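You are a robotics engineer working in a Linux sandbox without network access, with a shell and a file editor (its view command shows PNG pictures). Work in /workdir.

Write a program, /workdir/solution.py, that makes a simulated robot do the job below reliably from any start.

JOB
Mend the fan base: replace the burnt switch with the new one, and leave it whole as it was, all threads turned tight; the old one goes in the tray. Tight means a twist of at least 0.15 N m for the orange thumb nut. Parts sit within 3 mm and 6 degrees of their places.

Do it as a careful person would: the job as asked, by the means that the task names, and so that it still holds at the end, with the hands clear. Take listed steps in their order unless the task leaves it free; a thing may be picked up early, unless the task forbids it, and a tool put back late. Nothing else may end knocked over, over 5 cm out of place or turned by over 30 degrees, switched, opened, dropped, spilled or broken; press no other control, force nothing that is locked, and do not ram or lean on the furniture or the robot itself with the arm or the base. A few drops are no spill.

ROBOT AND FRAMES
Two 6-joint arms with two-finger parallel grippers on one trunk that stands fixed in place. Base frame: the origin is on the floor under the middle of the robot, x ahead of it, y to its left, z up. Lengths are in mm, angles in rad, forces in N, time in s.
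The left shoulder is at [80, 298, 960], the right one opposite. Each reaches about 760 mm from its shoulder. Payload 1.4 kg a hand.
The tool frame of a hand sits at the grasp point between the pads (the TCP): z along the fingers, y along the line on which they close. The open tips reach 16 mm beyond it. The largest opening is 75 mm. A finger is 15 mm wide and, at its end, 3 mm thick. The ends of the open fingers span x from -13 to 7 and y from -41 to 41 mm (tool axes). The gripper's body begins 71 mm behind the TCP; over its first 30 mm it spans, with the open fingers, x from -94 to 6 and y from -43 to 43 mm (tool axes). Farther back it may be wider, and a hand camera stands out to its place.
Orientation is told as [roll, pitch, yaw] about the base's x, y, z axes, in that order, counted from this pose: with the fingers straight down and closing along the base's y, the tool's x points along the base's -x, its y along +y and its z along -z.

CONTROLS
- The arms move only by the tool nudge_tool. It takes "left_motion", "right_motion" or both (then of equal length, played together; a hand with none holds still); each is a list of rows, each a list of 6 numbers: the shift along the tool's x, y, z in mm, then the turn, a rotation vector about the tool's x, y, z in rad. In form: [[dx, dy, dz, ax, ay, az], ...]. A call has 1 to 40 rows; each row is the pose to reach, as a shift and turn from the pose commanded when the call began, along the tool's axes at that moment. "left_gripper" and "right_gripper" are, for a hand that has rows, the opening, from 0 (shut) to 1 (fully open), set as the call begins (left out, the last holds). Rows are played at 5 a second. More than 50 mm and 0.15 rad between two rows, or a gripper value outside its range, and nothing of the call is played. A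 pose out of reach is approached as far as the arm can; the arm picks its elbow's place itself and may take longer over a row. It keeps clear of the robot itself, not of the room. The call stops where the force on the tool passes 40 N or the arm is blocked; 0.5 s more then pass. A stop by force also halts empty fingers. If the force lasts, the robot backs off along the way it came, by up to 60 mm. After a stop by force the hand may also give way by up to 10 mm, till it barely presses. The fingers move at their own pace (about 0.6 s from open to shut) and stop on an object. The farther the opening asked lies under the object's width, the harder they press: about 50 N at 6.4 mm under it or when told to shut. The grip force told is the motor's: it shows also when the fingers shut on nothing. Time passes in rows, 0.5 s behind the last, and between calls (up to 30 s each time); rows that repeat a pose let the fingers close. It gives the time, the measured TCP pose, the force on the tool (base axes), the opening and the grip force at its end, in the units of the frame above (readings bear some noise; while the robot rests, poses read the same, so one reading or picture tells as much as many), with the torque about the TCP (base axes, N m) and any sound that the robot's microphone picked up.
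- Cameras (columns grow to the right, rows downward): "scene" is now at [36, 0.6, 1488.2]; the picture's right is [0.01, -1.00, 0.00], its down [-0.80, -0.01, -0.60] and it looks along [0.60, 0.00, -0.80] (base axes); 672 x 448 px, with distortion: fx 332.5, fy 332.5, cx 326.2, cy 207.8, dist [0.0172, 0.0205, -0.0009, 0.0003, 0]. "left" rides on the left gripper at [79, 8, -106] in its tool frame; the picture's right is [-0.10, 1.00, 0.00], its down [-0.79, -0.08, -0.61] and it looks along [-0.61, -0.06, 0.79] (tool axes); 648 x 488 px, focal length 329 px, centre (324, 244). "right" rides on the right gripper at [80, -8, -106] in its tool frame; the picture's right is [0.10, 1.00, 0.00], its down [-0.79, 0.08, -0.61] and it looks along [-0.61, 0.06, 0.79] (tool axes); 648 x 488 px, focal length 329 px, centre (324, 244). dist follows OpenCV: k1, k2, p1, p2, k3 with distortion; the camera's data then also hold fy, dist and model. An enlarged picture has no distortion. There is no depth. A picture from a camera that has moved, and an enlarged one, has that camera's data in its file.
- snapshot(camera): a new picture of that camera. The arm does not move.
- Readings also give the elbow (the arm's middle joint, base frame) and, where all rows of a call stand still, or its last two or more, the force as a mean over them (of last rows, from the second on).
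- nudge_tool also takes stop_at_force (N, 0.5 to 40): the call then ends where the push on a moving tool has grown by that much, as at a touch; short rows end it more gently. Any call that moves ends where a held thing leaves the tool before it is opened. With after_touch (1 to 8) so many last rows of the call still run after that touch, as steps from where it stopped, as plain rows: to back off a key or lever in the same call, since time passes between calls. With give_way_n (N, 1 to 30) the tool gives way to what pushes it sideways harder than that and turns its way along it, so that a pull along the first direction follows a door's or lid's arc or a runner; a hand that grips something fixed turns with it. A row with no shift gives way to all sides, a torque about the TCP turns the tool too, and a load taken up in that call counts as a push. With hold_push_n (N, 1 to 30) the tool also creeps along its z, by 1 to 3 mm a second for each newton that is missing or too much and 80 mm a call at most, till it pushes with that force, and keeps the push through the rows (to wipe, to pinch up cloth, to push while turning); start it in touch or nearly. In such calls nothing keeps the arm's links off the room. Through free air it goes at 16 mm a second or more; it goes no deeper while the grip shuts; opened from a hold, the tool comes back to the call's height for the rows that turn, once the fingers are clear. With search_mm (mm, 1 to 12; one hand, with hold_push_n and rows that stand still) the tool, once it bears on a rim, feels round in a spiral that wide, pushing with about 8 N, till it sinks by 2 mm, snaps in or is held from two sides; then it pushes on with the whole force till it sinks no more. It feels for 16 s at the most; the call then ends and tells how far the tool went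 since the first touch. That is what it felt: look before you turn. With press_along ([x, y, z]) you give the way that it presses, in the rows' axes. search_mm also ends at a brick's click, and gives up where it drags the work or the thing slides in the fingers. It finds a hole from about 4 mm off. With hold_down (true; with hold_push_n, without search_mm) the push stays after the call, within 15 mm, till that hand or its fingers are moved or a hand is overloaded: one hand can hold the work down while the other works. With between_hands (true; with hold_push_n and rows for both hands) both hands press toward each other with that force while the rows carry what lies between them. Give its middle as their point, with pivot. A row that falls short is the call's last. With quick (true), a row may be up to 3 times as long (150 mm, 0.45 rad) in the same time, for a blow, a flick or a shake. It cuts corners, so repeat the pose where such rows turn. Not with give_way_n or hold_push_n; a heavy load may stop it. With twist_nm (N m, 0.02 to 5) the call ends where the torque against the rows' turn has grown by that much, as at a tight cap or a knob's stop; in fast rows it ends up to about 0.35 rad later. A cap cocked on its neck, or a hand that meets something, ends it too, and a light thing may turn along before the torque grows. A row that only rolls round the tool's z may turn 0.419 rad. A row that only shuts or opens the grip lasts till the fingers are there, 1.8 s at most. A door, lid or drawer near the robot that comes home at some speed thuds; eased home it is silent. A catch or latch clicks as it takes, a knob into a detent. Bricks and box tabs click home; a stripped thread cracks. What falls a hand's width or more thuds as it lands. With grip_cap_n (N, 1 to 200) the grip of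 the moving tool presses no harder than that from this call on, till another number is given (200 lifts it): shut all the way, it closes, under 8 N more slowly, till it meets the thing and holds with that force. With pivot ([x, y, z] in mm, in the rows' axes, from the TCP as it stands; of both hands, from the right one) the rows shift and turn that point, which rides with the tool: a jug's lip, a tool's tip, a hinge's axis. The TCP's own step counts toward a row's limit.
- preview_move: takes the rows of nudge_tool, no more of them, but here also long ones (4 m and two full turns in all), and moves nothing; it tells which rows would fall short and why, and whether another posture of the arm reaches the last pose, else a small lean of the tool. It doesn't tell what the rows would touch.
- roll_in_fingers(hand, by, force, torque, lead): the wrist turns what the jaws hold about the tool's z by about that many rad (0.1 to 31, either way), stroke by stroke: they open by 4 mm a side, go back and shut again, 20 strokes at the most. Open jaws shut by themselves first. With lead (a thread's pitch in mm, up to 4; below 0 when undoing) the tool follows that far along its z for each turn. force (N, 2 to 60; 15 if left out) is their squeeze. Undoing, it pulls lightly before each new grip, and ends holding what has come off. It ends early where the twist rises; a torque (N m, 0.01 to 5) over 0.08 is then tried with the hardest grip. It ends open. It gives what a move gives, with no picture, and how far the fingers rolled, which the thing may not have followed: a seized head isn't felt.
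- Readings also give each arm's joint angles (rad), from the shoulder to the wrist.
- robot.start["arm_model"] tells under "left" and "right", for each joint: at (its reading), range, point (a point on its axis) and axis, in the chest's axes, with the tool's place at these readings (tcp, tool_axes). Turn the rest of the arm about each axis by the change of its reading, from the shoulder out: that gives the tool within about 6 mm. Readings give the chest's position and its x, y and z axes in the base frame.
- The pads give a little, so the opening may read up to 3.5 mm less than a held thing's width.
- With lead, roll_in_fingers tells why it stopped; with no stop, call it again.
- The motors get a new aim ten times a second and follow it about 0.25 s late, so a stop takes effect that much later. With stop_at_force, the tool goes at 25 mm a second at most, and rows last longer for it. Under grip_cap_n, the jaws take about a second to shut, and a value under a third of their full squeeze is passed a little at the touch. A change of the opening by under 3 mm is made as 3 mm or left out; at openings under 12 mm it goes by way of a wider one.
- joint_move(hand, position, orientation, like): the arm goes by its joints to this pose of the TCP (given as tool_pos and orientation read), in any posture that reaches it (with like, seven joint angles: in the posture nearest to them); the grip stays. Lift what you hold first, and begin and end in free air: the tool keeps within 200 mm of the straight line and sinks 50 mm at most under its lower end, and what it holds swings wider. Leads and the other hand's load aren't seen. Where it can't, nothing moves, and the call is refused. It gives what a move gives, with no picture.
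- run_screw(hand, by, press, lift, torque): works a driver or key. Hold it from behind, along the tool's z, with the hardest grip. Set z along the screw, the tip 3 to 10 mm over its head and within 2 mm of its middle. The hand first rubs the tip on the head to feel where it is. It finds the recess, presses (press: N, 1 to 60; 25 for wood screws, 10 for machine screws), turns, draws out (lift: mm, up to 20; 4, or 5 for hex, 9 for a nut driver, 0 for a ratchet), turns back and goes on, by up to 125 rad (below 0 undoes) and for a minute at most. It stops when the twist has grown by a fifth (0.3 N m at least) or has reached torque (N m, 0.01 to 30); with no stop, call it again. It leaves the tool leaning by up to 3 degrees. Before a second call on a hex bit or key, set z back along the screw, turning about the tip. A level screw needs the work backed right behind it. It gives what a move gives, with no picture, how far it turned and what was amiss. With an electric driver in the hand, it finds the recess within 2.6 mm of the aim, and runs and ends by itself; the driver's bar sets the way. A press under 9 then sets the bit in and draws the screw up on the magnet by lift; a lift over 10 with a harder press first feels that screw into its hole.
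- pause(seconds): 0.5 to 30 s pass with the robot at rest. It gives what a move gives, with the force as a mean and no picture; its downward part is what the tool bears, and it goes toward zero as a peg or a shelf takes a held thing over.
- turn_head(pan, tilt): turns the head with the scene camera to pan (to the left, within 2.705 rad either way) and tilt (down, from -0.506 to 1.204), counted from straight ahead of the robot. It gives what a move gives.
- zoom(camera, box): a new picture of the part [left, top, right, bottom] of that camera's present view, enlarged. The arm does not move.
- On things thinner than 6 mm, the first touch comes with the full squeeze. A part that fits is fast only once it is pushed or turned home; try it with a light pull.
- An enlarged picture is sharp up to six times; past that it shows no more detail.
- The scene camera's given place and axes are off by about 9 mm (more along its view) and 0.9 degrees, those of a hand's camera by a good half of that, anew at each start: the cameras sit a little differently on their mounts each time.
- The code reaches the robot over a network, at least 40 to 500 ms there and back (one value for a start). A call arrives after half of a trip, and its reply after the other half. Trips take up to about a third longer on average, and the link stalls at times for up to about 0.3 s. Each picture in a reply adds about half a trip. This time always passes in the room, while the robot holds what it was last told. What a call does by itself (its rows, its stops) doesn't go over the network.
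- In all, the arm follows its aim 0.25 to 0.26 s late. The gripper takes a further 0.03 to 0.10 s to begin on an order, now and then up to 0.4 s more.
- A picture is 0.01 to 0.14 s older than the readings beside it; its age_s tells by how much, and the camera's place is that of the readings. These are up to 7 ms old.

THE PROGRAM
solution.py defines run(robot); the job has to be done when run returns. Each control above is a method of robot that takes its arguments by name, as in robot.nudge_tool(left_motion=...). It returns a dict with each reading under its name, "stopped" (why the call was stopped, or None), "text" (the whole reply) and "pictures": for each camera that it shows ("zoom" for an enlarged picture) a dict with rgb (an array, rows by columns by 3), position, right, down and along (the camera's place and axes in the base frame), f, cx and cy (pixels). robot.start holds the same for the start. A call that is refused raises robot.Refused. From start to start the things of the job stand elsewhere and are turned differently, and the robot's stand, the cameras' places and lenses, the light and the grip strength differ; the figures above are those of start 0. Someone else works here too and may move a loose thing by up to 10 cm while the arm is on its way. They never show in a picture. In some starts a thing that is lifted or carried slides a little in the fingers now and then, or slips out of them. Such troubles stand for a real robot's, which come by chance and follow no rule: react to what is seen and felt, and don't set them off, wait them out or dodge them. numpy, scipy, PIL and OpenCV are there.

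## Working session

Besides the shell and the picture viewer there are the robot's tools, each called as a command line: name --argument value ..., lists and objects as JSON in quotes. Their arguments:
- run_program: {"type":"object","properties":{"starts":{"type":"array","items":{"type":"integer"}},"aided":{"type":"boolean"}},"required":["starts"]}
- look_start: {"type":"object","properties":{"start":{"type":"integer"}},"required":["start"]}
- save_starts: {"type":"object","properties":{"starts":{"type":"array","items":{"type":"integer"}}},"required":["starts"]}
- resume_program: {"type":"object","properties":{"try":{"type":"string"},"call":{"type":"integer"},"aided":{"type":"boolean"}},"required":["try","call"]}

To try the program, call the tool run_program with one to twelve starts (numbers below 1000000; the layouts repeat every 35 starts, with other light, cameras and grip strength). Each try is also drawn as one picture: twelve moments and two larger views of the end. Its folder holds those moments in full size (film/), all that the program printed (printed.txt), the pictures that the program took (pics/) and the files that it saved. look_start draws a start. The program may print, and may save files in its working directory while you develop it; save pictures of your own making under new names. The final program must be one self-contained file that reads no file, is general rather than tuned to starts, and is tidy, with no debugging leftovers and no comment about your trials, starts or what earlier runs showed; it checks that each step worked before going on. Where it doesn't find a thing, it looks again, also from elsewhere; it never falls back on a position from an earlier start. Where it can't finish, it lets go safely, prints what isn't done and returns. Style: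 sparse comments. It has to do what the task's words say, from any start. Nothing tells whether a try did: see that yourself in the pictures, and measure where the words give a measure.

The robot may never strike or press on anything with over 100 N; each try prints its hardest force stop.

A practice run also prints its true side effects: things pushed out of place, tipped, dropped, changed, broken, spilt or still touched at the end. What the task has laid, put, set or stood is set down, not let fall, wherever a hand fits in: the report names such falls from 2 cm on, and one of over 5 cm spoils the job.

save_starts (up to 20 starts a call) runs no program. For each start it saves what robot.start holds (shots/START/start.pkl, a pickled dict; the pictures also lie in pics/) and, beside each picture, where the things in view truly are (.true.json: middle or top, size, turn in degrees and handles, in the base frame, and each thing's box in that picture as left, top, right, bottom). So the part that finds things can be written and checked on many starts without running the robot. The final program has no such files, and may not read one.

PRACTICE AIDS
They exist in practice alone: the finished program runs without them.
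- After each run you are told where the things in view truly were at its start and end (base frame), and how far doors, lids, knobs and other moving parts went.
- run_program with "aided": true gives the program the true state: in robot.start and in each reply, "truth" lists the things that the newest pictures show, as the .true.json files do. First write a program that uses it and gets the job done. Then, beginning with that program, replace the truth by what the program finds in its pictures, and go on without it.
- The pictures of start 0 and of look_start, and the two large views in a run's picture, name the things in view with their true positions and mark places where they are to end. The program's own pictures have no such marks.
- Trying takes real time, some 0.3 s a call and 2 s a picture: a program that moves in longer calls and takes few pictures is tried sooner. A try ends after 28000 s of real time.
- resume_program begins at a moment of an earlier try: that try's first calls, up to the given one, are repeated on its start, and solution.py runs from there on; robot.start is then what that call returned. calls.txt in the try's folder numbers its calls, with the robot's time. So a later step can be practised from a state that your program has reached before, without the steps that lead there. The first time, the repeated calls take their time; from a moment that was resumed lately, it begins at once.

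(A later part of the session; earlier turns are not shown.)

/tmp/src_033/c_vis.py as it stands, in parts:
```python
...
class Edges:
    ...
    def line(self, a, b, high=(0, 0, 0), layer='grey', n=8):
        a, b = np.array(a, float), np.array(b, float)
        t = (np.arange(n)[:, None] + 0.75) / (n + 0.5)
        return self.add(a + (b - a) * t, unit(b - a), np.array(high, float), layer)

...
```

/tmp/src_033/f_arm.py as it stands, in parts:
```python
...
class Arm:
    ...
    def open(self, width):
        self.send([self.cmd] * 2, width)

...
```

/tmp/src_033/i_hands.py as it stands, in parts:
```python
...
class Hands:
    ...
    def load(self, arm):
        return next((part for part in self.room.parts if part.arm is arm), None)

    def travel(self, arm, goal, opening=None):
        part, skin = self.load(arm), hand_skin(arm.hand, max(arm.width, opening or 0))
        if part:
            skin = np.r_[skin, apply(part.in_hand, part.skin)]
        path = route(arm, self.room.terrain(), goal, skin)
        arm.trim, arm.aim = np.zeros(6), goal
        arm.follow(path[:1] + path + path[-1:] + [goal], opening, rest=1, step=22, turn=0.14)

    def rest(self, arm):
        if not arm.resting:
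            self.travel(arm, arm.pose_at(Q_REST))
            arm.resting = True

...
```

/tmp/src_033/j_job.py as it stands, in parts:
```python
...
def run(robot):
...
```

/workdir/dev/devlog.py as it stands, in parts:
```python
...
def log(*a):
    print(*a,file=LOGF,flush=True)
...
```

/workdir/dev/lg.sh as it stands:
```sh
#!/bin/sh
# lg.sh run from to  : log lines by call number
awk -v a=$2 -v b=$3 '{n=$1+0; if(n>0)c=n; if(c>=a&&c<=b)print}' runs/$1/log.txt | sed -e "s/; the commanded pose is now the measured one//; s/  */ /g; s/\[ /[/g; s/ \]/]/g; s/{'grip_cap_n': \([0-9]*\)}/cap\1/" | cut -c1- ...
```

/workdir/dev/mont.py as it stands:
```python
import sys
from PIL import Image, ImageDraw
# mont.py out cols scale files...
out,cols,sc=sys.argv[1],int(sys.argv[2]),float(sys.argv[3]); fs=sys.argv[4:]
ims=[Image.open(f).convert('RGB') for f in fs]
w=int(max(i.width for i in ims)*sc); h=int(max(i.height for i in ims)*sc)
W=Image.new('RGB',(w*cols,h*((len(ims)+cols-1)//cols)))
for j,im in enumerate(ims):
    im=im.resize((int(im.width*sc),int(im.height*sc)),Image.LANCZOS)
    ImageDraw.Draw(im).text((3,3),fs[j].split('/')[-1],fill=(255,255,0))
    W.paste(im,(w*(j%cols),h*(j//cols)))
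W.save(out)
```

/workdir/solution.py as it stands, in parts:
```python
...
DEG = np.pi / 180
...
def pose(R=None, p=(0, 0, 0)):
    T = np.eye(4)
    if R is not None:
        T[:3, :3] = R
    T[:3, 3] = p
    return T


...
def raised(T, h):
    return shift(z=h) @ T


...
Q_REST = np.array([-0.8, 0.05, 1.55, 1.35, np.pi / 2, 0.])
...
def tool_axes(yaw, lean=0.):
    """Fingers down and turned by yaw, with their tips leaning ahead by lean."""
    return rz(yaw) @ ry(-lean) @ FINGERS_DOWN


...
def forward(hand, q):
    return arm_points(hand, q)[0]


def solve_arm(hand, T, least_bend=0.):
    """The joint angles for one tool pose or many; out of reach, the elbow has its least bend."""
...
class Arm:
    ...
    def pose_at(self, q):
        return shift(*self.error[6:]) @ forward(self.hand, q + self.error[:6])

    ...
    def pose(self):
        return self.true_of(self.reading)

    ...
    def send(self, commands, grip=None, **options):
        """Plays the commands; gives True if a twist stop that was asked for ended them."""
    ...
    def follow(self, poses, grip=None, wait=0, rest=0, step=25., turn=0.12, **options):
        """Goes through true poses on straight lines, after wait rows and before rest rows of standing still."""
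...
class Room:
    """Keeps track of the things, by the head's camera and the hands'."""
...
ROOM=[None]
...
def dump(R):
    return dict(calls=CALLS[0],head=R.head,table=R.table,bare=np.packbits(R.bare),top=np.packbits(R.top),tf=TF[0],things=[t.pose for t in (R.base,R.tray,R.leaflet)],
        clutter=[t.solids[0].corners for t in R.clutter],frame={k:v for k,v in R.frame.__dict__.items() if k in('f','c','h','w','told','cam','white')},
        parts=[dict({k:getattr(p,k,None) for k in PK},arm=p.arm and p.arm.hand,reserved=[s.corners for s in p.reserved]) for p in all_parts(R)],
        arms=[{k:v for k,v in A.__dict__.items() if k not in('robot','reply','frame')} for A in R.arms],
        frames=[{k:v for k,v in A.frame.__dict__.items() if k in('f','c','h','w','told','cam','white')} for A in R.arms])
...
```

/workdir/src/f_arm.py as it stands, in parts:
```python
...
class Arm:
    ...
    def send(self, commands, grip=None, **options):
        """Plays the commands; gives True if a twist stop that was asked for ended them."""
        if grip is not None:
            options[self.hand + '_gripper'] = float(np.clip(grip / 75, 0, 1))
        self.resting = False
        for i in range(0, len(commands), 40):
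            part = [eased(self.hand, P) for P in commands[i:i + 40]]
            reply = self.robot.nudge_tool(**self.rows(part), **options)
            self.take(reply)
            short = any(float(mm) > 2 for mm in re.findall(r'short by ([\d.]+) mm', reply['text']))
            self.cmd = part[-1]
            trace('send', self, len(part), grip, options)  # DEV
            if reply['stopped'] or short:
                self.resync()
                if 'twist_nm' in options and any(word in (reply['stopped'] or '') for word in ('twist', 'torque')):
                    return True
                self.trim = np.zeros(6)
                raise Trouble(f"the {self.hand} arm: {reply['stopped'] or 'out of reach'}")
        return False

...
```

```bash
cd /workdir; sh dev/lg.sh 033_start45 965 1060 190
```

```text
 965 measure far thumb nut 0.93 54 change [-0.1 0.1 0.1] [-0.1 -0.8 0.] TRUE [45. 216. 31.] t0 err [-0.9 -0. 0.8]
 965 likeness 0.44
 965 hole 0.47 1.09
 965 PLACE far thumb nut [56. -68. 80.] tilt 0.0 yaw 16.0 True
 966 1400 l n24 [52.8 -67.3 132.1] lag [1.9 -0.6 3.6] [-0.4 -0.8 0.7] F [-1.8 0.9 0.] M [-0.01 -0.03 0.01] w 24.6 
 967 sight fan base 0.63 92 change [-0.1 0.5 -2.1] [0.24 0.16 0.02]
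 968 measure far thumb nut 0.71 41 change [-0.2 0.1 0.2] [-0. 0.2 0.] TRUE [57. -66. 119.] t1 err [0.7 -1. -1.1]
 968 likeness 0.47
 968 hole 0.47 1.3
 969 1402 l n2 [48.1 -64.4 119.7] lag [-2.2 2.3 -1.2] [0.5 0.7 0.6] F [1.5 -1.3 0.7] M [0.04 0.05 0.02] w 24.6 
 970 1402 l n1 [48.1 -65.7 112.4] lag [-4. 2.7 -5.4] [0.9 1. 0.8] F [4.4 -2.7 -0.1] M [0.01 0.02 0.05] w 24.6 
 971 1403 l n1 [53.2 -68.3 117.9] lag [-0.7 0.8 0.] [0.2 -0.2 0.7] F [-3.1 1.5 -0.2] M [-0.01 0. 0.] w 24.6 
 972 1404 l n1 [49. -66. 109.9] lag [-2.9 2. -3.] [0.7 0.7 0.7] F [3.3 -1.7 1.7] M [0.01 0.02 0.01] w 24.6 
 973 1405 l n1 [53.7 -68. 114.7] lag [0.7 0.5 2.2] [0.2 -0.3 0.8] F [-4.8 2.5 -1.4] M [-0.02 -0.02 0.03] w 24.6 
 974 1405 l n1 [51. -67.4 108.4] lag [0.3 0.3 -2.] [0.2 0.1 0.7] F [4.1 -2.5 1.7] M [0.08 0.01 0.02] w 24.6 
 975 1406 l n2 [52.2 -67.1 115.7] lag [1.8 0.2 -3.6] [0.1 -0.1 0.6] F [1.8 -2. -0.1] M [-0.01 -0.03 0.02] w 24.6 
 976 1407 l n1 [48.3 -65.8 112.7] lag [-0.8 1.1 -3.9] [0.5 0.5 0.6] F [4.6 -2.7 0.2] M [0. 0.02 0.] w 24.6 
 977 1408 l n1 [50.8 -67.4 115.9] lag [0.1 0.2 -0.9] [0.1 -0.1 0.6] F [-1.5 1.1 -1.7] M [0.01 -0.03 0.02] w 24.6 
 978 1409 l n1 [49.8 -66.1 113.1] lag [-0.6 1.1 0.1] [0.4 0.3 0.7] F [2.1 -1.8 -0.4] M [0.01 0.06 0.02] w 24.6 
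 979 1410 l n1 [48.5 -65.8 111.] lag [-2.3 1.8 -1.1] [0.5 0.5 0.6] F [-3.5 1.4 -0.9] M [0.01 0.05 -0.02] w 24.6 
 980 1410 l n1 [52.2 -67.6 113.] lag [-0.1 0.7 1.2] [0.1 -0.1 0.6] F [-4.4 2.3 -0.7] M [0.02 0. 0.02] w 24.6 
 981 sight fan base 0.9 52 change [0.5 -0.7 -0.2] [0.02 -0.09 0.03]
 982 measure far thumb nut 0.69 31 change [0.2 -0. -0.1] [0. -1.1 -0.] TRUE [57. -68. 102.] t2 err [1.1 -0.9 -1.1]
 982 likeness 0.3
 982 hole 0.48 1.29
 983 1412 l n2 [53.4 -67.8 120.7] lag [2. 0. 1.2] [-0.1 -0.8 0.7] F [-3.3 0.9 -1.] M [-0.01 -0.03 0.01] w 24.6 
 984 1412 l n1 [52. -67.9 120.] lag [2.6 -0.8 3.3] [-0.3 -1. 0.5] F [-3.7 2.7 -0.7] M [-0.04 -0.01 0.02] w 24.6 
 985 1413 l n1 [47. -65.2 112.4] lag [-1.3 1.1 -0.2] [0.3 0.5 0.5] F [1.6 -1.3 0.3] M [0.01 0.04 0.04] w 24.6 
 986 1414 l n1 [48.8 -66.2 111.2] lag [-2.2 1.2 0.2] [0.4 0.7 0.4] F [1.4 -0.8 1.2] M [-0.01 0.05 0.04] w 24.6 
 987 1415 l n1 [51.4 -67. 113.1] lag [-0.9 0.9 2.3] [0.2 0.1 0.4] F [-4.4 2.4 0.3] M [-0.02 0.01 0.03] w 24.6 
 988 1416 l n1 [51.1 -66.7 112.3] lag [-0.7 1. 2.5] [0.2 0.3 0.3] F [0. 0.4 0.8] M [-0.02 0.06 0.05] w 24.6 
 989 sight fan base 0.71 64 change [-0. -2.2 -0.9] [-0.11 -0.02 -0.11]
 990 measure far thumb nut 0.73 32 change [0. -0. 0.] [0. 0. -0.] TRUE [53. -68. 101.] t0 err [2.9 -1.5 -2.4]
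 990 likeness 0.34
 990 hole 0.48 1.3
 991 1417 l n2 [51.7 -68.9 115.4] lag [-0.2 -1.2 -3.3] [0. 0. 0.3] F [-0.2 -0.5 -1.8] M [-0.01 -0.04 0.] w 24.6 
 992 1418 l n1 [49.7 -66.3 112.2] lag [-1.4 -0.1 -3.8] [0.4 0.7 0.2] F [4.5 -3.6 -1.4] M [0.03 0.03 0.02] w 24.6 
 993 1418 l n1 [49.8 -66.2 112.2] lag [-2. 0.4 -4.5] [0.4 0.5 0.2] F [5. -1.2 -0.4] M [0. 0.01 0.] w 24.6 
 994 1419 l n1 [53.2 -68. 116.8] lag [0.7 -1. 1.8] [-0. -0.2 0.3] F [-3.5 2. -0.2] M [0.02 -0.01 0.02] w 24.6 
 995 1420 l n1 [48.3 -65.5 109.4] lag [-2.4 0.6 -2.5] [0.6 0.8 0.2] F [4.2 -2.1 1.1] M [0. 0. 0.05] w 24.6 
 996 1421 l n1 [51.8 -67.7 113.5] lag [-0.6 -0.7 2.] [0. -0.1 0.2] F [-4.9 3.2 -0.5] M [0.01 0. 0.03] w 24.6 
 997 1422 l n2 [52.5 -67.3 118.] lag [0.8 -1. -1.] [-0. -0.2 0.3] F [1.3 -1.1 -0.4] M [-0.02 -0.03 0.02] w 24.6 
 998 1422 l n1 [48.2 -64.8 112.8] lag [-2. 1.2 -3.6] [0.5 0.8 0.2] F [4.6 -2.5 0.] M [0. 0.01 -0.01] w 24.6 
 999 1423 l n1 [54.6 -68.3 119.] lag [2.5 -0.9 2.7] [-0.3 -0.5 0.2] F [-5.5 2.4 -1.1] M [-0.02 -0.06 0.05] w 24.6 
1000 1424 l n1 [47.2 -65.1 108.3] lag [-2.1 1.2 -2.4] [0.4 0.6 0.1] F [3. -1.5 2.6] M [0.01 0.03 0.04] w 24.6 
1001 1425 l n1 [51.9 -68.1 112.4] lag [0.1 -0.7 2.1] [-0.1 -0.3 0.1] F [-4.6 2.2 -0.6] M [0. 0. 0.04] w 24.6 
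1002 1426 l n1 [50.4 -67.3 109.9] lag [-0.5 -0.8 -0.1] [0.1 0.1 0.1] F [1.3 -2. 0.4] M [0.02 -0.01 -0.01] w 24.6 
1003 sight fan base 0.93 54 change [0.5 0.2 -1.5] [0.13 0.02 0.08]
1004 measure far thumb nut 0.68 23 change [0.2 0. -0.1] [-0. -2.2 0.] TRUE [53. -65. 99.] t3 err [3. -2.5 -2.5]
1004 likeness 0.19
1004 hole 0.51 1.27
1005 1427 l n1 [55.4 -68.8 110.4] lag [3.9 -2.6 3.] [-0.6 -1.4 0.2] F [-3.8 2. -0.2] M [0. -0.03 0.03] w 24.6 
1006 1427 l n1 [51.2 -66.7 106.6] lag [-0.1 -0.5 0.8] [-0.1 -0.2 0.2] F [3.8 -2.6 3.9] M [0.01 0.01 -0.01] w 24.6 
1007 1428 l n1 [51.6 -66.8 106.1] lag [0.4 -0.5 2.3] [-0.1 -0.2 0.2] F [-3.3 2.6 0.9] M [-0.01 0. 0.04] w 24.6 
1008 1429 l n1 [51.7 -66.6 105.7] lag [0.6 -0.3 3.9] [-0.1 -0.2 0.2] F [-2.9 1.3 3.7] M [0.05 0. 0.03] w 24.6 
1009 1430 l n1 [51.8 -66.8 105.7] lag [0.6 -0.5 5.9] [-0.2 -0.3 0.2] F [1.5 -0.5 7.5] M [0.03 0.05 0.02] w 24.6 
1010 FELT [2.8, -2.7, -4.5] None
1012 measure far thumb nut 0.55 18 change [-0.5 0. -0.2] [0. 0.1 -0.] TRUE [56. -68. 94.] t0 err [2.9 -4.8 -3.7]
1012 measure far thumb nut 0.52 17 change [-0.7 0. 0.] [-0. 0.2 0.] TRUE [56. -68. 94.] t0 err [3.2 -4.9 -3.9]
1012 ENTER far thumb nut [58.7 -72.8 82.7] tilt 0.7 yaw 15.2 2.7177036243746215
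1013 1449 l n3 [55.6 -70.9 106.] lag [2. 0.1 -2.9] [0.2 0.1 0.7] F [-1.2 0.5 -0.7] M [-0.03 -0.01 0.] w 24.6 
1014 1450 l n2 [52.4 -66.2 116.2] lag [1.2 0.1 -2.6] [0. -0.4 0.1] F [4.4 -2.6 -0.6] M [-0.02 -0.02 0.] w 24.6 
1015 1450 l n1 [48.6 -63.8 112.4] lag [-1.4 3. -3.7] [0.6 0.4 0.2] F [4.2 -2.8 0.1] M [0.03 0.01 0.01] w 24.6 
1016 1451 l n1 [55. -68.4 119.6] lag [3.2 0.5 3.5] [-0.3 -1.1 0.1] F [-6. 2. -1.] M [-0.01 -0.05 0.03] w 24.6 
1017 1452 l n1 [51.7 -68. 113.5] lag [2.9 -0.3 3.4] [-0.1 -0.9 -0.4] F [-1.8 1.6 -1.3] M [0.01 -0.02 -0.01] w 24.6 
1018 1453 l n1 [47.7 -66. 107.9] lag [-0.4 0.9 -1.3] [0.4 0.1 -0.3] F [-1.3 1.4 -0.8] M [0.01 0.02 0.01] w 24.6 
1019 1454 l n1 [47.7 -66.4 107.3] lag [-2.6 1.1 -1.8] [0.6 0.6 -0.4] F [3.8 -1.5 1.9] M [0.01 0.03 -0.03] w 24.6 
1020 1454 l n2 [54.5 -68.3 120.4] lag [1.8 -0.3 2.9] [-0.3 -0.8 -0.2] F [-5.6 1.5 -1.1] M [-0.01 -0.1 -0.02] w 24.6 
1021 1455 l n1 [46.6 -64.5 109.7] lag [-3.3 2.4 -5.6] [0.7 0.9 -0.2] F [4.4 -2.4 -0.3] M [0.04 0.02 0.01] w 24.6 
1022 1456 l n1 [56. -70.1 119.4] lag [2.8 -1.6 2.5] [-0.2 -0.5 -0.2] F [-5.5 1.6 -0.7] M [-0.03 0.02 -0.02] w 24.6 
1023 1457 l n1 [47.1 -65.7 108.] lag [-2.3 0.5 -3.5] [0.5 0.9 -0.2] F [5.7 -3. -0.2] M [0. 0.02 -0.01] w 24.6 
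1024 1458 l n1 [49.6 -66. 107.6] lag [-2.5 1. -3.6] [0.5 1.1 -0.1] F [4.8 -2.8 1.] M [-0.01 0.01 -0.01] w 24.6 
1025 1458 l n1 [49.9 -66.5 107.4] lag [-3.1 1.1 -3.8] [0.5 0.9 -0.1] F [0.7 -0.9 0.1] M [0. 0.06 -0.01] w 24.6 
1026 sight fan base 0.83 100 change [0.7 1.1 -0.9] [0.05 0.01 0.11]
1027 measure far thumb nut 0.67 18 change [-0.4 0. -0.4] [-0. -0.1 0.] TRUE [51. -63. 98.] t1 err [4.5 -2.8 -3.2]
1027 measure far thumb nut 0.67 18 change [-0.2 0. -0.8] [-0.1 0.2 0.] TRUE [51. -63. 98.] t1 err [4.1 -2.7 -2.9]
1028 1460 l n2 [54.9 -69.4 120.5] lag [1. -1.5 0.9] [-0.2 -0.3 -0.2] F [-1.2 1.5 -0.7] M [-0.03 -0.03 -0.03] w 24.6 
1029 1460 l n1 [49.8 -65.8 115.8] lag [-1.2 0.4 -1.3] [-0. 0.1 -0.2] F [-1.9 0.8 -0.8] M [-0.01 0.05 0.01] w 24.6 
1030 1461 l n1 [52.8 -67.2 119.] lag [1. -0.3 3.9] [-0.3 -0.6 -0.1] F [-3.4 1.8 -0.4] M [0.02 0. 0.] w 24.6 
1031 1462 l n1 [46.1 -64.5 106.9] lag [-4.2 2.2 -2.8] [0.4 1. -0.2] F [2.9 -2.3 1.1] M [0. -0.02 0.01] w 24.6 
1032 1463 l n1 [51.8 -67. 110.6] lag [-2. 1.4 1.4] [0.2 0.5 -0.1] F [1.4 0.1 0.7] M [0.02 0.02 0.05] w 24.6 
1033 1464 l n1 [50.9 -67.3 107.] lag [-2.3 0.9 -2.2] [0.2 0.5 -0.1] F [3.3 -1.9 0.8] M [-0.02 0.06 0.] w 24.6 
1034 1465 l n2 [55.2 -70.3 120.5] lag [1.8 -2.4 2.8] [-0.4 -0.6 -0.2] F [0.7 -0.4 0.9] M [-0.01 -0.02 0.02] w 24.6 
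1035 1466 l n1 [50.5 -67.6 113.6] lag [0.3 -2.1 -1.6] [-0.2 -0.3 -0.1] F [3.2 -2.5 -0.4] M [-0.01 -0.03 -0.02] w 24.6 
1036 1466 l n1 [52.2 -66.1 115.2] lag [1.7 -1.1 0.2] [-0.3 -0.4 0.] F [-2.8 0.4 -0.7] M [-0.01 0.02 0.] w 24.6 
1037 1467 l n1 [46.8 -63.7 108.4] lag [-2.6 1.9 -3.8] [0.3 0.8 -0.1] F [5.8 -3.3 -0.3] M [-0.01 0.03 -0.05] w 24.6 
1038 1468 l n1 [49.3 -66.4 108.6] lag [-3.1 1.3 -3.3] [0.3 0.9 -0.1] F [2.6 -1.8 -0.5] M [-0.02 0.05 -0.01] w 24.6 
1039 1469 l n1 [52.9 -67.9 113.1] lag [-0.8 0.2 1.6] [-0.1 -0. -0.] F [-4.8 2.6 0.1] M [-0.03 0.01 0.02] w 24.6 
1040 sight fan base 0.79 95 change [1. 0.1 0.3] [-0.04 -0.11 0.07]
1041 measure far thumb nut 0.73 33 change [-0.2 -0. -0.3] [-0. -0.8 0.] TRUE [54. -65. 106.] t1 err [5.1 -3.3 -4.5]
1041 likeness 0.39
1041 hole 0.52 1.27
1042 1470 l n2 [55.9 -68.6 121.8] lag [3.6 -1.3 3.] [-0.5 -0.9 0.] F [-4.9 2.9 -0.9] M [0. -0.01 -0.01] w 24.6 
1043 1471 l n1 [49.9 -66.1 116.2] lag [1.3 -0.1 -0.2] [-0.1 -0.3 0.1] F [3.1 -1.7 -0.1] M [0.02 -0.04 0.01] w 24.6 
1044 1472 l n1 [49.9 -66.2 115.7] lag [0.7 0.3 1.5] [-0.1 -0.3 0.1] F [-4.3 3.4 0.5] M [-0.02 -0.01 0.02] w 24.6 
1045 1472 l n1 [51.1 -66.4 113.1] lag [1.3 0.5 2.9] [-0.1 -0.3 0.1] F [0.1 0.5 0.8] M [-0.03 -0.03 -0.03] w 24.6 
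1046 1473 l n1 [50.1 -66. 111.6] lag [0.5 1.2 2.5] [0. -0.1 0.1] F [0.2 -0.6 0.2] M [0.01 -0.01 -0.02] w 24.6 
1047 sight fan base 0.78 94 change [0.6 -0. 0.1] [-0. -0.09 -0.01]
1048 measure far thumb nut 0.69 29 change [-0. -0. 0.] [-0. -0. -0.] TRUE [49. -63. 103.] t1 err [6.2 -3.1 -3.6]
1048 likeness 0.23
1048 hole 0.52 1.22
1049 1474 l n1 [48.5 -65.3 107.] lag [-1.1 1.9 -0.3] [0.3 0.4 0.1] F [1.7 -0.2 0.5] M [0.04 0.02 0.03] w 24.6 
1050 1475 l n1 [49.9 -66.4 106.9] lag [-0.8 1.6 1.8] [0.1 0. 0.] F [-4. 2.3 0.5] M [0.04 0. -0.01] w 24.6 
1051 1476 l n1 [49.9 -66.2 105.8] lag [-0.8 1.8 2.6] [0.1 0.1 0.] F [-3.8 2.6 0.7] M [0.03 0.01 0.04] w 24.6 
1052 1476 l n1 [50.1 -66.7 105.3] lag [-1.1 1.6 4.2] [0.1 0. 0.] F [0. 1. 2.] M [0.05 0.04 0.06] w 24.6 
1053 1477 l n1 [50.1 -66.6 104.8] lag [-1.1 1.7 5.7] [0.1 0. 0.] F [-4. 2. 3.4] M [0.02 0.04 0.] w 24.6 
1054 1478 l n1 [50.1 -66.8 104.5] lag [-1.2 1.5 7.4] [0.1 -0.1 -0.] F [-0.1 0.2 10.2] M [-0.01 0. -0.02] w 24.6 
1055 FELT [-1.4, -1.1, -0.6] None
1057 measure far thumb nut 0.59 13 change [0. 0. 0.] [-0. -0.2 0.] TRUE [48. -65. 97.] t2 err [5.9 -0.1 -3.7]
1057 measure far thumb nut 0.57 12 change [-0.1 0. 0.1] [-0. -0.1 0.] TRUE [48. -65. 97.] t2 err [6. -0.2 -3.7]
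1057 ENTER far thumb nut [54.1 -65.3 86.2] tilt 2.3 yaw 15.8 6.184584734439795
1058 1497 l n3 [51.3 -67.2 113.8] lag [2.3 -2.1 2.8] [-0.4 -0.9 -0.] F [-5.1 2.5 0.4] M [-0.02 0. -0.02] w 24.6 
1059 1498 l n2 [56.8 -71. 120.] lag [3.9 -3.1 2.5] [-1. -0.8 -0.3] F [-3.9 2.8 -1.] M [-0.03 -0.04 -0.01] w 24.6 
1060 1499 l n1 [48.5 -65.4 112.4] lag [-0.9 -0.8 -3.] [-0.1 0.6 -0.3] F [3.7 -2.3 -0.5] M [0.01 0.02 -0.02] w 24.6 
```

```bash
cd /workdir; ls runs/033_start45/ov | awk -F_ '$1>=967 && $1<=1048' | tr '\n' ' '; python dev/mont.py /tmp/m.png 2 1 runs/033_start45/ov/0967_sight.jpg runs/033_start45/ov/0989_sight.jpg runs/033_start45/ov/1003_sight.jpg runs/033_start45/ov/1047_sight.jpg
```

```text
0967_sight.jpg 0968_measure.jpg 0981_sight.jpg 0982_measure.jpg 0989_sight.jpg 0990_measure.jpg 1003_sight.jpg 1004_measure.jpg 1012_measure.jpg 1026_sight.jpg 1027_measure.jpg 1040_sight.jpg 1041_measure.jpg 1047_sight.jpg 1048_measure.jpg 
```

View /tmp/m.png

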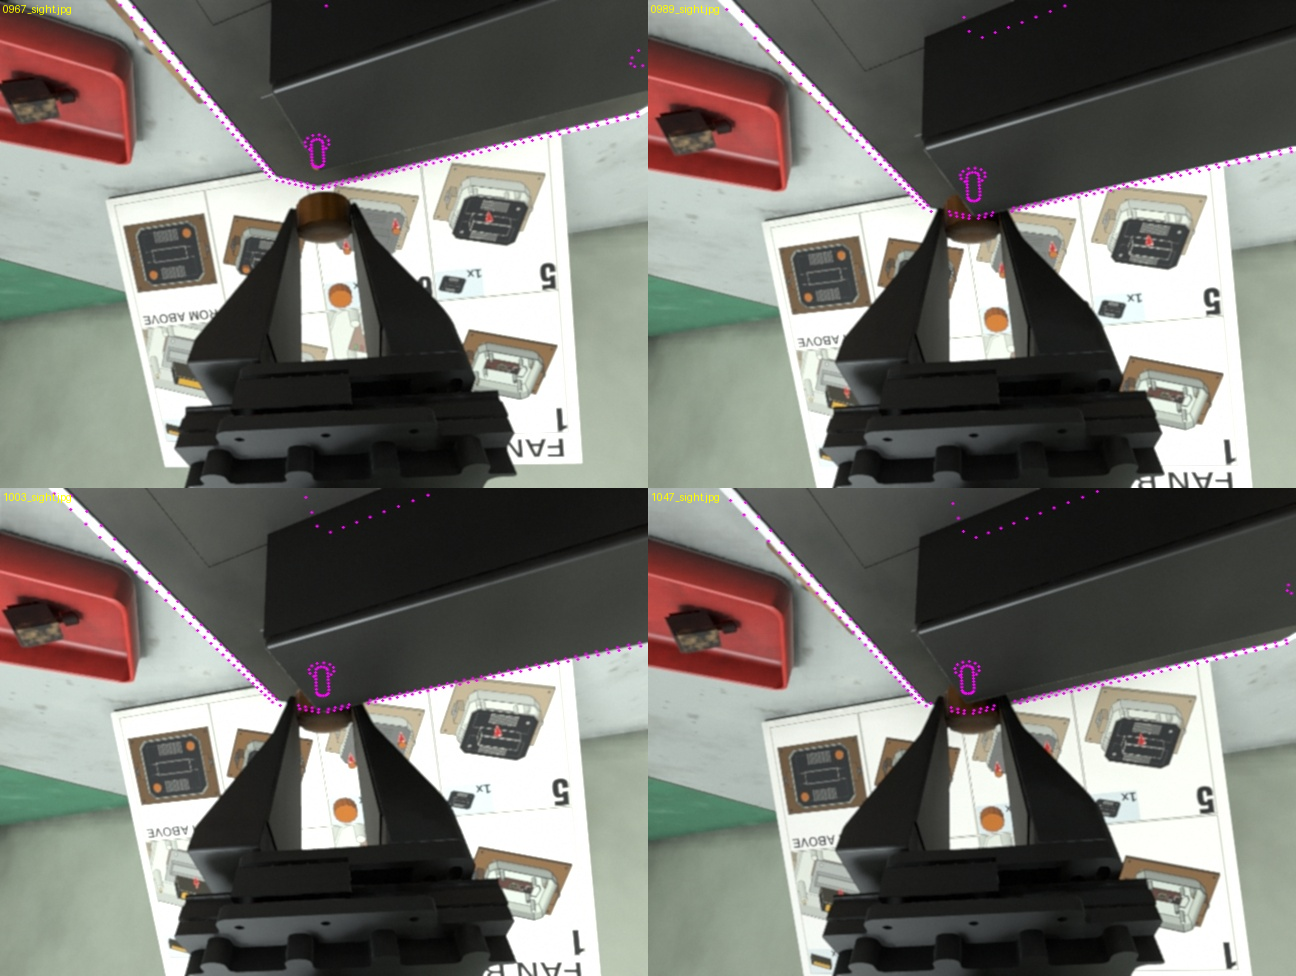

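```bash
cd /workdir; cat > dev/t13.py <<'E'
import re,glob,numpy as np
for f in sorted(glob.glob('runs/03[0-3]_*/log.txt')):
    L=open(f).read().split('\n'); run=f.split('/')[1]
    calls={int(l.split()[0]):l.split()[1:] for l in open(f.replace('log','calls')) if l.split() and l.split()[0].isdigit()}
    for i,l in enumerate(L):
        if 'FELT' in l:
            j=next((j for j in range(i,min(i+12,len(L))) if 'ENTER' in L[j]),None)
            if j is None or 'nut' not in L[j]: continue
            c=int(l.split()[0]); tr=[x for x in L[i:j] if 'TRUE' in x]
            print(run[1:],c,calls.get(c-1,[''])[:3],calls.get(c,[''])[:3],re.sub(r'\s+',' ',l.split('FELT')[1][:32]),re.sub(r'\s+',' ',L[j].split('nut')[1].split('tilt')[0]),re.sub(r'\s+',' ',tr[-1].split('TRUE')[1]) if tr else '')
E
python dev/t13.py | sed "s/'//g; s/nudge_tool//g" | cut -c1-170; head -5 runs/033_start45/calls.txt
```

```text
1 6.0 s nudge_tool
2 12.6 s nudge_tool
3 12.6 s snapshot
4 14.1 s turn_head
5 14.2 s snapshotTraceback (most recent call last):
  File "/workdir/dev/t13.py", line 4, in <module>
    calls={int(l.split()[0]):l.split()[1:] for l in open(f.replace('log','calls')) if l.split() and l.split()[0].isdigit()}
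                                                    ~~~~^^^^^^^^^^^^^^^^^^^^^^^^^^
FileNotFoundError: [Errno 2] No such file or directory: 'runs/030_start35/calls.txt'
```

```bash
cd /workdir; sed -i "s/03\[0-3\]/03[2-3]/" dev/t13.py; python dev/t13.py | sed "s/'//g; s/nudge_tool//g; s/, s, //g" | cut -c1-170
```

```text
32_start35 876 [1479.3] [1496.4]  [0.4, -0.3, -2.7] None  [-56.2 66.1 85.7]   [-56. 68. 94.] t0 err [-0.2 -1.4 -1.2]
32_start35 968 [1741.5] [1758.5]  [0.4, -0.1, -0.6] None  [ 56.9 -69.2 85.6]   [ 56. -68. 94.] t0 err [ 0.8 -1.1 -1.2]
32_start37 617 [949.1] [965.9]  [-1.2, 0.0, -4.6] None  [-56.8 68.7 87.2]   [-56. 68. 94.] t0 err [-0.8 0.9 0.3]
32_start37 716 [1190.8] [1208.1]  [-0.4, -0.7, -3.6] None  [ 55.9 -69.9 85.6]   [ 56. -68. 94.] t0 err [-0.3 -1.9 -1.3]
32_start41 758 [1198.0] [1214.8]  [0.0, -0.6, -2.4] None  [-56. 67.3 85.9]   [-56. 68. 94.] t0 err [-0. -0.7 -0.9]
32_start41 873 [1459.7] [1476.5]  [0.1, -0.2, -0.8] None  [ 57.5 -70.4 84.4]   [ 56. -68. 94.] t0 err [ 1.1 -2.5 -1.7]
32_start50 672 [1281.8] [1299.0]  [0.4, 1.4, -0.4] None  [-55.9 67.3 87.7]   [-56. 69. 94.] t1 err [ 0.2 -1. 0.8]
32_start50 766 [1559.9] [1577.0]  [0.0, -0.2, -1.5] None  [ 55.4 -68.2 86.6]   [ 56. -68. 94.] t0 err [-0.7 -0.3 -0.3]
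32_start57 579 [990.2] [1007.5]  [0.0, -0.3, -2.0] None  [-56.9 66.9 87. ]   [-56. 68. 94.] t0 err [-1.1 -1.2 0.1]
32_start57 685 [1251.9] [1268.9]  [0.1, -0.2, -1.2] None  [ 55.5 -70.5 85.4]   [ 56. -68. 94.] t0 err [-0.6 -2.5 -1.5]
32_start58 594 [917.5] [934.4]  [-0.1, -0.2, -2.9] None  [-57.3 68.5 85.4]   [-55.9 68.6 94. ] t0 err [-1.5 -0.2 -1.5]
32_start58 756 [1221.6] [1238.5]  [0.0, -0.4, -3.3] None  [ 55.3 -68. 83.5]   [ 55.9 -67.2 94. ] t0 err [-0.3 -0.9 -1.1]
32_start59 594 [1078.0] [1095.1]  [-0.8, 0.7, -0.6] None  [-56.1 67.3 88. ]   [-56. 68. 94.] t2 err [-0.4 -0.6 1.1]
32_start59 605 [1104.7] [1113.5]  [1.2, -2.0, -4.5] stopped in ro  [-56.2 65.7 88.2]   [-56. 68. 94.] t0 err [-0.2 -2.2 1.3]
32_start59 708 [1370.0] [1387.0]  [0.0, -0.2, -2.1] None  [ 54.8 -68.3 87.5]   [ 56. -68. 94.] t0 err [-1.2 -0.4 0.6]
32_start61 567 [913.3] [930.1]  [0.3, -0.3, -2.9] None  [-57.5 68.3 86.2]   [-55.2 67.9 94. ] t0 err [-2.2 0.3 -0.6]
32_start61 684 [1196.0] [1212.8]  [-3.3, -0.3, -4.5] None  [ 55.3 -70.6 87.6]   [ 56.6 -67.9 94. ] t0 err [-1.5 -2.8 0.8]
33_start36 672 [1249.9] [1267.1]  [-3.8, -1.6, -5.7] None  [-57.6 67.5 87.3]   [-56. 68. 94.] t0 err [-2.2 -0.7 0.5]
33_start36 764 [1514.9] [1531.9]  [0.4, -0.1, -1.2] None  [ 55.7 -68.3 85.4]   [ 56. -68. 94.] t0 err [ 2.8 -1.2 2.1]
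33_start38 627 [1181.6] [1198.7]  [0.2, -0.3, -2.4] None  [-56.1 67.7 86.4]   [-56. 68. 94.] t0 err [ 0.1 -0.4 -0.4]
33_start38 926 [1827.1] [1838.6]  [1.1, -7.1, -6.1] stopped in ro  [ 59.3 -73.1 84.7]   [ 56. -68. 94.] t0 err [ 2.9 -6.7 -2.7]
33_start38 979 [1894.7] [1912.1]  [-1.7, -0.1, -2.7] None  [ 56.8 -68.5 82.7]   [ 56. -68. 94.] t0 err [-0.2 -2. -3.3]
33_start39 631 [980.1] [996.9]  [0.2, -0.1, -2.9] None  [-56.5 67.9 86.9]   [-56. 68. 94.] t0 err [-0.3 -0.2 0.1]
33_start39 726 [1222.4] [1239.2]  [0.0, -0.3, -2.5] None  [ 52.9 -69.6 88.6]   [ 56. -68. 94.] t0 err [-3.1 -1.8 1.7]
33_start39 742 [1250.1] [1266.9]  [0.0, -0.2, -2.1] None  [ 53. -69.7 87.1]   [ 56. -68. 94.] t0 err [-3. -1.9 0.3]
33_start39 758 [1278.0] [1294.7]  [0.4, 0.1, -1.9] None  [ 53.6 -69.5 87. ]   [ 56. -68. 94.] t0 err [-2.5 -1.5 0.2]
33_start40 658 [1032.3] [1049.1]  [0.3, -0.3, -2.8] None  [-56.2 67.9 86.6]   [-55.2 67.9 94. ] t0 err [-1. 0. -0.3]
33_start40 773 [1298.5] [1315.3]  [-2.8, 1.6, -5.8] None  [ 52.7 -67.4 88.5]   [ 56.6 -67.9 94. ] t0 err [-3.9 0.2 1.6]
33_start40 786 [1324.1] [1340.9]  [-0.1, -0.3, -2.9] None  [ 53.2 -66.7 86.8]   [ 56.6 -67.9 94. ] t0 err [-3.4 0.9 -0.1]
33_start40 799 [1350.0] [1366.8]  [0.1, -0.3, -2.5] None  [ 55.7 -68. 86.6]   [ 56.6 -67.9 94. ] t0 err [-1. -0.2 -0.3]
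33_start43 638 [1315.3] [1332.5]  [-0.6, 0.8, -4.2] None  [-57.1 68.2 87.6]   [-56. 68. 94.] t0 err [-1.1 0.2 0.8]
33_start43 726 [1587.8] [1605.2]  [0.2, -0.3, -1.2] None  [ 56.8 -71.8 83.9]   [ 56. -68. 94.] t0 err [ 0.6 -3.9 -2.3]
33_start43 743 [1625.4] [1642.7]  [0.2, -0.3, -0.8] None  [ 57.5 -72.1 83.5]   [ 56. -68. 94.] t0 err [ 5.9 -5.8 4.6]
33_start43 762 [1665.9] [1683.2]  [0.2, -0.2, -0.7] None  [ 57.9 -71.3 81.5]   [ 56. -68. 94.] t0 err [ 1.7 -3.4 -5.4]
33_start43 783 [1708.7] [1726.8]  [2.5, -2.5, -5.0] None  [ 60.7 -70. 83. ]   [ 56. -68. 94.] t0 err [ 3.8 -1.8 -3.9]
33_start43 810 [1759.9] [1777.2]  [1.7, -2.8, -5.5] None  [ 59.2 -72.5 80.5]   [ 56. -68. 94.] t0 err [ 3.1 -4.5 -6.4]
33_start43 825 [1795.0] [1812.7]  [4.5, -0.5, -4.8] None  [ 60. -72.4 80.4]   [ 56. -68. 94.] t0 err [ 3.9 -4.3 -6.4]
33_start43 915 [1944.5] [1961.8]  [0.2, -0.2, -1.1] None  [ 57.4 -70.2 85. ]   [ 56. -68. 94.] t0 err [ 1.5 -2.3 -1.2]
33_start44 613 [933.2] [950.0]  [-0.6, -0.6, -5.4] None  [-56.1 66.7 85.6]   [-56. 68. 94.] t0 err [-0.1 -1.4 -1.2]
33_start44 721 [1179.8] [1196.5]  [0.0, -0.3, -2.0] None  [ 56.5 -70.1 85.2]   [ 56. -68. 94.] t0 err [ 0.3 -2.2 -1.7]
33_start45 829 [1129.9] [1146.7]  [0.1, -0.2, -2.2] None  [-56.4 67.5 85.9]   [-56. 68. 94.] t0 err [-0.4 -0.6 -1. ]
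33_start45 1010 [1429.7] [1446.5]  [2.8, -2.7, -4.5] None  [ 58.7 -72.8 82.7]   [ 56. -68. 94.] t0 err [ 3.2 -4.9 -3.9]
33_start45 1055 [1478.0] [1494.9]  [-1.4, -1.1, -0.6] None  [ 54.1 -65.3 86.2]   [ 48. -65. 97.] t2 err [ 6. -0.2 -3.7]
33_start45 1078 [1511.6] [1528.9]  [2.9, -2.6, -4.0] stopped in ro  [ 77.2 -75.6 88.1]   [ 60. -69. 98.] t1 err [16.6 -6.1 -2.3]
33_start45 1129 [1565.5] [1582.2]  [0.2, -0.8, -1.8] None  [ 52.4 -69.7 82.6]   [ 47. -66. 98.] t6 err [ 4.6 -3.4 -8.3]
33_start45 1174 [1613.5] [1630.2]  [-0.7, -1.7, -1.5] None  [ 52.4 -66.1 82.7]   [ 46. -62. 97.] t4 err [ 6. -3.6 -7.1]
33_start45 1223 [1665.5] [1682.2]  [-0.6, -2.0, -1.3] None  [ 53.8 -69.1 84.2]   [ 45. -66. 97.] t3 err [ 8.9 -2.8 -5.9]
33_start45 1523 [2117.2] [2133.9]  [0.1, -0.2, -0.2] None  [ 54.9 -70.5 85.2]   [ 56. -68. 94.] t0 err [-1.2 -2.4 -1.9]
33_start46 639 [1227.1] [1244.3]  [0.0, -0.3, -2.3] None  [-56.1 67.9 85.6]   [-55.9 68.6 94. ] t0 err [-0.2 -0.8 -1.3]
33_start46 757 [1528.4] [1545.6]  [-0.1, -0.1, -3.1] None  [ 55.3 -67.9 87.8]   [ 55.9 -67.2 94. ] t0 err [-0.5 -0.8 1. ]
33_start46 773 [1562.8] [1580.0]  [-0.1, -0.1, -2.8] None  [ 56. -68.4 87.2]   [ 55.9 -67.2 94. ] t0 err [ 0.2 -1.3 0.3]
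33_start47 660 [1009.1] [1025.9]  [-0.7, 0.3, -4.6] None  [-56.7 68.6 87.3]   [-56. 68. 94.] t0 err [-0.9 0.3 0.4]
33_start47 753 [1248.0] [1264.8]  [0.1, -0.3, -0.9] None  [ 55.6 -69.2 85.7]   [ 56. -68. 94.] t0 err [-0.4 -1.5 -0.5]
33_start48 751 [1101.0] [1117.8]  [-0.5, 0.4, -4.0] None  [-57.1 70.8 87.1]   [-56. 68. 94.] t0 err [-1. 2.9 0.2]
33_start48 892 [1381.1] [1397.9]  [0.3, -0.3, -0.6] None  [ 56.9 -71.3 82.8]   [ 56. -68. 94.] t0 err [ 0.7 -3.3 -4. ]
33_start48 919 [1417.6] [1434.4]  [0.5, -0.1, -1.4] None  [ 58.2 -73.6 82.1]   [ 56. -68. 94.] t0 err [ 2.3 -5.9 0. ]
33_start48 935 [1446.0] [1462.8]  [1.1, -4.3, -5.4] None  [ 59.7 -71.1 81.2]   [ 56. -68. 94.] t0 err [ 3. -3.1 -2.7]
33_start48 961 [1482.4] [1494.5]  [2.4, -1.5, -4.5] stopped in ro  [ 59.7 -71.8 81.2]   [ 56. -68. 94.] t0 err [ 3.6 -3.8 -5.7]
33_start48 987 [1513.4] [1530.3]  [1.3, 0.6, -0.9] None  [ 55.8 -70.1 84.6]   [ 53. -64. 98.] t5 err [ 4.5 -6. -1.2]
33_start49 681 [1151.0] [1168.0]  [0.2, -0.7, -2.9] None  [-55.6 68.2 87.8]   [-56. 68. 94.] t0 err [0.5 0.2 1. ]
33_start49 695 [1180.3] [1197.3]  [0.1, -0.6, -2.7] None  [-55.6 67.2 87.3]   [-56. 68. 94.] t0 err [ 0.4 -0.8 0.4]
33_start49 837 [1493.3] [1510.9]  [0.3, -0.3, -1.5] None  [ 56.7 -71.1 84.4]   [ 56. -68. 94.] t0 err [ 0.7 -3.3 -1.6]
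```

```bash
cd /workdir; cat dev/mkx.sh; cat > dev/exp6.py <<'E'
def run(robot):
    R=ROOM[0]=Room(robot); out=[]
    for A in R.arms: A.follow([raised(A.pose,40)],rest=1)
    A=R.arms[0]; B=R.arms[1]
    B.follow([B.pose_at(Q_REST)],rest=1)
    for name,T in (('far',pose(tool_axes(-0.15,30*DEG),[640,150,960])),('mid',pose(tool_axes(-0.3,0),[400,150,960]))):
        A.follow([raised(T,20),T],rest=2)
        q0=solve_arm('left',A.cmd); print(name,q0,A.reply['left_joint angles'])
        for j in range(6):
            step=0.004 if j<3 else 0.006
            for k in [*range(1,8),*range(6,-8,-1),*range(-6,1)]:
                q=q0+np.eye(6)[j]*k*step
                A.send([forward('left',q)])
                out.append((name,j,q,solve_arm('left',A.reading),A.reply['left_joint angles']))
    pickle.dump(out,open('joints.pkl','wb'))
E
sh dev/mkx.sh dev/exp6.py; tail -5 solution.py
```

```text
#!/bin/sh
# mkx.sh experiment.py [state.pkl] : src + devlog + experiment (defines go(robot,R,J))
cd /workdir
cat src/*.py dev/devlog.py > solution.py
echo "RESUME='$2'" >> solution.py
cat $1 >> solution.py
cat >> solution.py <<'F'
def run(robot):
    robot=Counted(robot)
    R=ROOM[0]=Room(robot); J=Repair(R)
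    if RESUME:
        restore(R,pickle.load(open(RESUME,'rb'))); resync_all(R)
    try: go(robot,R,J)
    except Exception as e:
        log(traceback.format_exc()); print('failed',CALLS[0],repr(e))
F
    if RESUME:
        restore(R,pickle.load(open(RESUME,'rb'))); resync_all(R)
    try: go(robot,R,J)
    except Exception as e:
        log(traceback.format_exc()); print('failed',CALLS[0],repr(e))
```

run_program --starts '[45]' --aided true

```text
start 45: the program ran to its end; ended at 0 s after 0 calls; force stops 0; side effects: none; picture: runs/034_start45/film.png
truly, at the start (base frame, mm): black base cover middle [530.0, 100.0, 838.0], turned -90.0 degrees; new switch middle [340.0, 9.0, 748.0], turned 88.0 degrees; orange thumb nut middle [474.0, 168.0, 828.0], turned -90.0 degrees; orange thumb nut middle [586.0, 32.0, 828.0], turned -90.0 degrees; scrap top [539.0, -139.0, 744.0], turned -134.0 degrees; switch block middle [420.0, -140.0, 745.0], turned -90.0 degrees; tray middle [539.0, -139.0, 754.0], turned -134.0 degrees
truly, at the end (base frame, mm): black base cover middle [530.0, 100.0, 838.0], turned -90.0 degrees; new switch middle [340.0, 9.0, 748.0], turned 88.0 degrees; orange thumb nut middle [474.0, 168.0, 828.0], turned -90.0 degrees; orange thumb nut middle [586.0, 32.0, 828.0], turned -90.0 degrees; scrap top [539.0, -139.0, 744.0], turned -134.0 degrees; switch block middle [420.0, -140.0, 745.0], turned -90.0 degrees; tray middle [539.0, -139.0, 754.0], turned -134.0 degrees
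failed 0 NameError("name 'go' is not defined")
```

```bash
cd /workdir; sed -i 's/^def run(robot):/def go(robot,R,J):/; s/    R=ROOM\[0\]=Room(robot); out=\[\]/    out=[]/' dev/exp6.py; sh dev/mkx.sh dev/exp6.py; head -4 dev/exp6.py
```

```text
def go(robot,R,J):
    out=[]
    for A in R.arms: A.follow([raised(A.pose,40)],rest=1)
    A=R.arms[0]; B=R.arms[1]
```

run_program --starts '[45]' --aided true

```text
start 45: the program ran to its end; ended at 2 s after 2 calls; force stops 0; side effects: none; picture: runs/035_start45/film.png
truly, at the start (base frame, mm): black base cover middle [530.0, 100.0, 838.0], turned -90.0 degrees; new switch middle [340.0, 9.0, 748.0], turned 88.0 degrees; orange thumb nut middle [474.0, 168.0, 828.0], turned -90.0 degrees; orange thumb nut middle [586.0, 32.0, 828.0], turned -90.0 degrees; scrap top [539.0, -139.0, 744.0], turned -134.0 degrees; switch block middle [420.0, -140.0, 745.0], turned -90.0 degrees; tray middle [539.0, -139.0, 754.0], turned -134.0 degrees
truly, at the end (base frame, mm): black base cover middle [530.0, 100.0, 838.0], turned -90.0 degrees; new switch middle [340.0, 9.0, 748.0], turned 88.0 degrees; orange thumb nut middle [474.0, 168.0, 828.0], turned -90.0 degrees; orange thumb nut middle [586.0, 32.0, 828.0], turned -90.0 degrees; scrap top [539.0, -139.0, 744.0], turned -134.0 degrees; switch block middle [420.0, -140.0, 745.0], turned -90.0 degrees; tray middle [539.0, -139.0, 754.0], turned -134.0 degrees
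failed 2 Trouble('the left arm: out of reach')
```

```bash
cd /workdir; python - <<'E'
s=open('dev/exp6.py').read()
s=s.replace("    for A in R.arms: A.follow([raised(A.pose,40)],rest=1)\n","").replace("    B.follow([B.pose_at(Q_REST)],rest=1)\n","    J.rest(B); J.rest(A)\n").replace("A.follow([raised(T,20),T],rest=2)","J.travel(A,T)").replace("[640,150,960]","[590,30,900]").replace("[400,150,960]","[400,150,930]")
open('dev/exp6.py','w').write(s)
E
sh dev/mkx.sh dev/exp6.py; cat dev/exp6.py
```

```text
def go(robot,R,J):
    out=[]
    A=R.arms[0]; B=R.arms[1]
    J.rest(B); J.rest(A)
    for name,T in (('far',pose(tool_axes(-0.15,30*DEG),[590,30,900])),('mid',pose(tool_axes(-0.3,0),[400,150,930]))):
        J.travel(A,T)
        q0=solve_arm('left',A.cmd); print(name,q0,A.reply['left_joint angles'])
        for j in range(6):
            step=0.004 if j<3 else 0.006
            for k in [*range(1,8),*range(6,-8,-1),*range(-6,1)]:
                q=q0+np.eye(6)[j]*k*step
                A.send([forward('left',q)])
                out.append((name,j,q,solve_arm('left',A.reading),A.reply['left_joint angles']))
    pickle.dump(out,open('joints.pkl','wb'))
```

run_program --starts '[45]' --aided true

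```text
start 45: the program ran to its end; ended at 288 s after 341 calls; force stops 0; side effects: none; picture: runs/036_start45/film.png
truly, at the start (base frame, mm): black base cover middle [530.0, 100.0, 838.0], turned -90.0 degrees; new switch middle [340.0, 9.0, 748.0], turned 88.0 degrees; orange thumb nut middle [474.0, 168.0, 828.0], turned -90.0 degrees; orange thumb nut middle [586.0, 32.0, 828.0], turned -90.0 degrees; scrap top [539.0, -139.0, 744.0], turned -134.0 degrees; switch block middle [420.0, -140.0, 745.0], turned -90.0 degrees; tray middle [539.0, -139.0, 754.0], turned -134.0 degrees
truly, at the end (base frame, mm): black base cover middle [530.0, 100.0, 838.0], turned -90.0 degrees; new switch middle [340.0, 9.0, 748.0], turned 88.0 degrees; orange thumb nut middle [474.0, 168.0, 828.0], turned -90.0 degrees; orange thumb nut middle [586.0, 32.0, 828.0], turned -90.0 degrees; scrap top [539.0, -139.0, 744.0], turned -134.0 degrees; switch block middle [420.0, -140.0, 745.0], turned -90.0 degrees; tray middle [539.0, -139.0, 754.0], turned -134.0 degrees; bulb housing middle [510.0, -748.0, 781.0], turned -65.0 degrees; leaflet middle [785.0, -25.0, 873.0], turned -97.0 degrees
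far [0.5  1.06 0.6  0.94 1.74 0.3 ] [0.501, 1.04, 0.0, 0.642, 0.937, 1.751, 0.309]
mid [0.4  0.57 1.28 1.29 1.57 0.1 ] [0.405, 0.572, 0.0, 1.276, 1.304, 1.578, 0.108]
```

```bash
cd /workdir; cat > /tmp/pl.py <<'E'
import pickle,numpy as np,cv2
out=pickle.load(open('runs/036_start45/joints.pkl','rb'))
im=np.full((700,1500,3),255,np.uint8)
for r,name in enumerate(('far','mid')):
    for j in range(6):
        d=[o for o in out if o[0]==name and o[1]==j]
        c=np.array([o[2][j] for o in d]); a=np.array([o[3][j] for o in d]); c0=c[-1]
        f=lambda k,v:(int(j*250+10+k*8),int(r*350+175-(v-c0)*3000))
        for v,col in((c,(0,0,0)),(a,(0,0,255))):
            for k in range(len(v)-1): cv2.line(im,f(k,v[k]),f(k+1,v[k+1]),col,1,cv2.LINE_AA); cv2.circle(im,f(k,v[k]),2,col,-1)
        print(name,j,((a-c)*1000).round().astype(int).tolist())
cv2.imwrite('/tmp/m.png',im)
E
python /tmp/pl.py
```

```text
far 0 [3, 0, 2, -1, -1, -2, -1, 1, 1, 1, 2, 3, 1, 1, 0, -1, 1, 1, 4, 3, 3, 2, 0, 0, 0, -2, -2, -2]
far 1 [-8, -11, -8, -14, -11, 1, 3, 0, 4, 9, 21, 21, 10, 0, 16, 4, 10, 8, 11, 18, 9, -10, -10, -7, -16, -5, -5, -6]
far 2 [9, 23, -2, 8, -6, -21, -19, -27, -2, -1, -16, -6, -7, -5, 0, 11, 23, -8, 6, 17, 68, 35, 18, 14, 7, 25, 38, 13]
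far 3 [-17, -16, -3, 1, -10, -12, -13, -12, 9, 12, 11, 14, -5, -9, 6, 15, 6, -7, 11, 19, 30, 3, 8, -1, 10, -8, -5, -15]
far 4 [-3, -7, -10, -9, -14, -14, -9, -1, 2, 8, 11, 13, 10, 7, 9, 7, 10, 13, 9, 12, 10, 4, -3, -7, -12, -9, -8, -13]
far 5 [-4, -8, -12, -9, -13, -9, -4, 3, 9, 9, 10, 8, 10, 9, 9, 12, 13, 12, 11, 10, 9, 2, -2, -8, -5, -9, -7, -9]
mid 0 [0, -1, -2, -3, -3, -4, -3, -2, 0, 1, 3, 1, 3, 3, 4, 4, 7, 4, 4, 2, 2, 0, -2, -3, -4, -3, 0, -1]
mid 1 [-3, -8, -6, -8, -10, -12, -16, -13, -5, -2, 0, 0, 4, -3, 1, 5, 5, 7, 2, 3, 6, 1, -3, -5, -9, -7, -11, -13]
mid 2 [7, 1, -6, -5, -2, -8, -11, -7, 0, 0, -1, 3, -11, -5, -6, -1, 5, 8, -1, -1, -8, -12, -1, -2, -4, 2, -4, -1]
mid 3 [5, -1, 3, 3, 3, -2, -2, 3, 10, 17, 14, 19, 20, 17, 18, 12, 14, 17, 8, 12, 11, 2, -3, -7, -1, -5, 2, -3]
mid 4 [-2, -7, -13, -10, -10, -12, -10, -4, 0, 4, 10, 9, 13, 11, 9, 10, 13, 9, 13, 10, 9, 2, -4, -8, -13, -8, -14, -10]
mid 5 [-5, -9, -6, -8, -4, -10, -9, -2, 4, 8, 10, 9, 15, 11, 16, 8, 13, 7, 9, 13, 12, 4, -2, -7, -13, -7, -7, -9]
```

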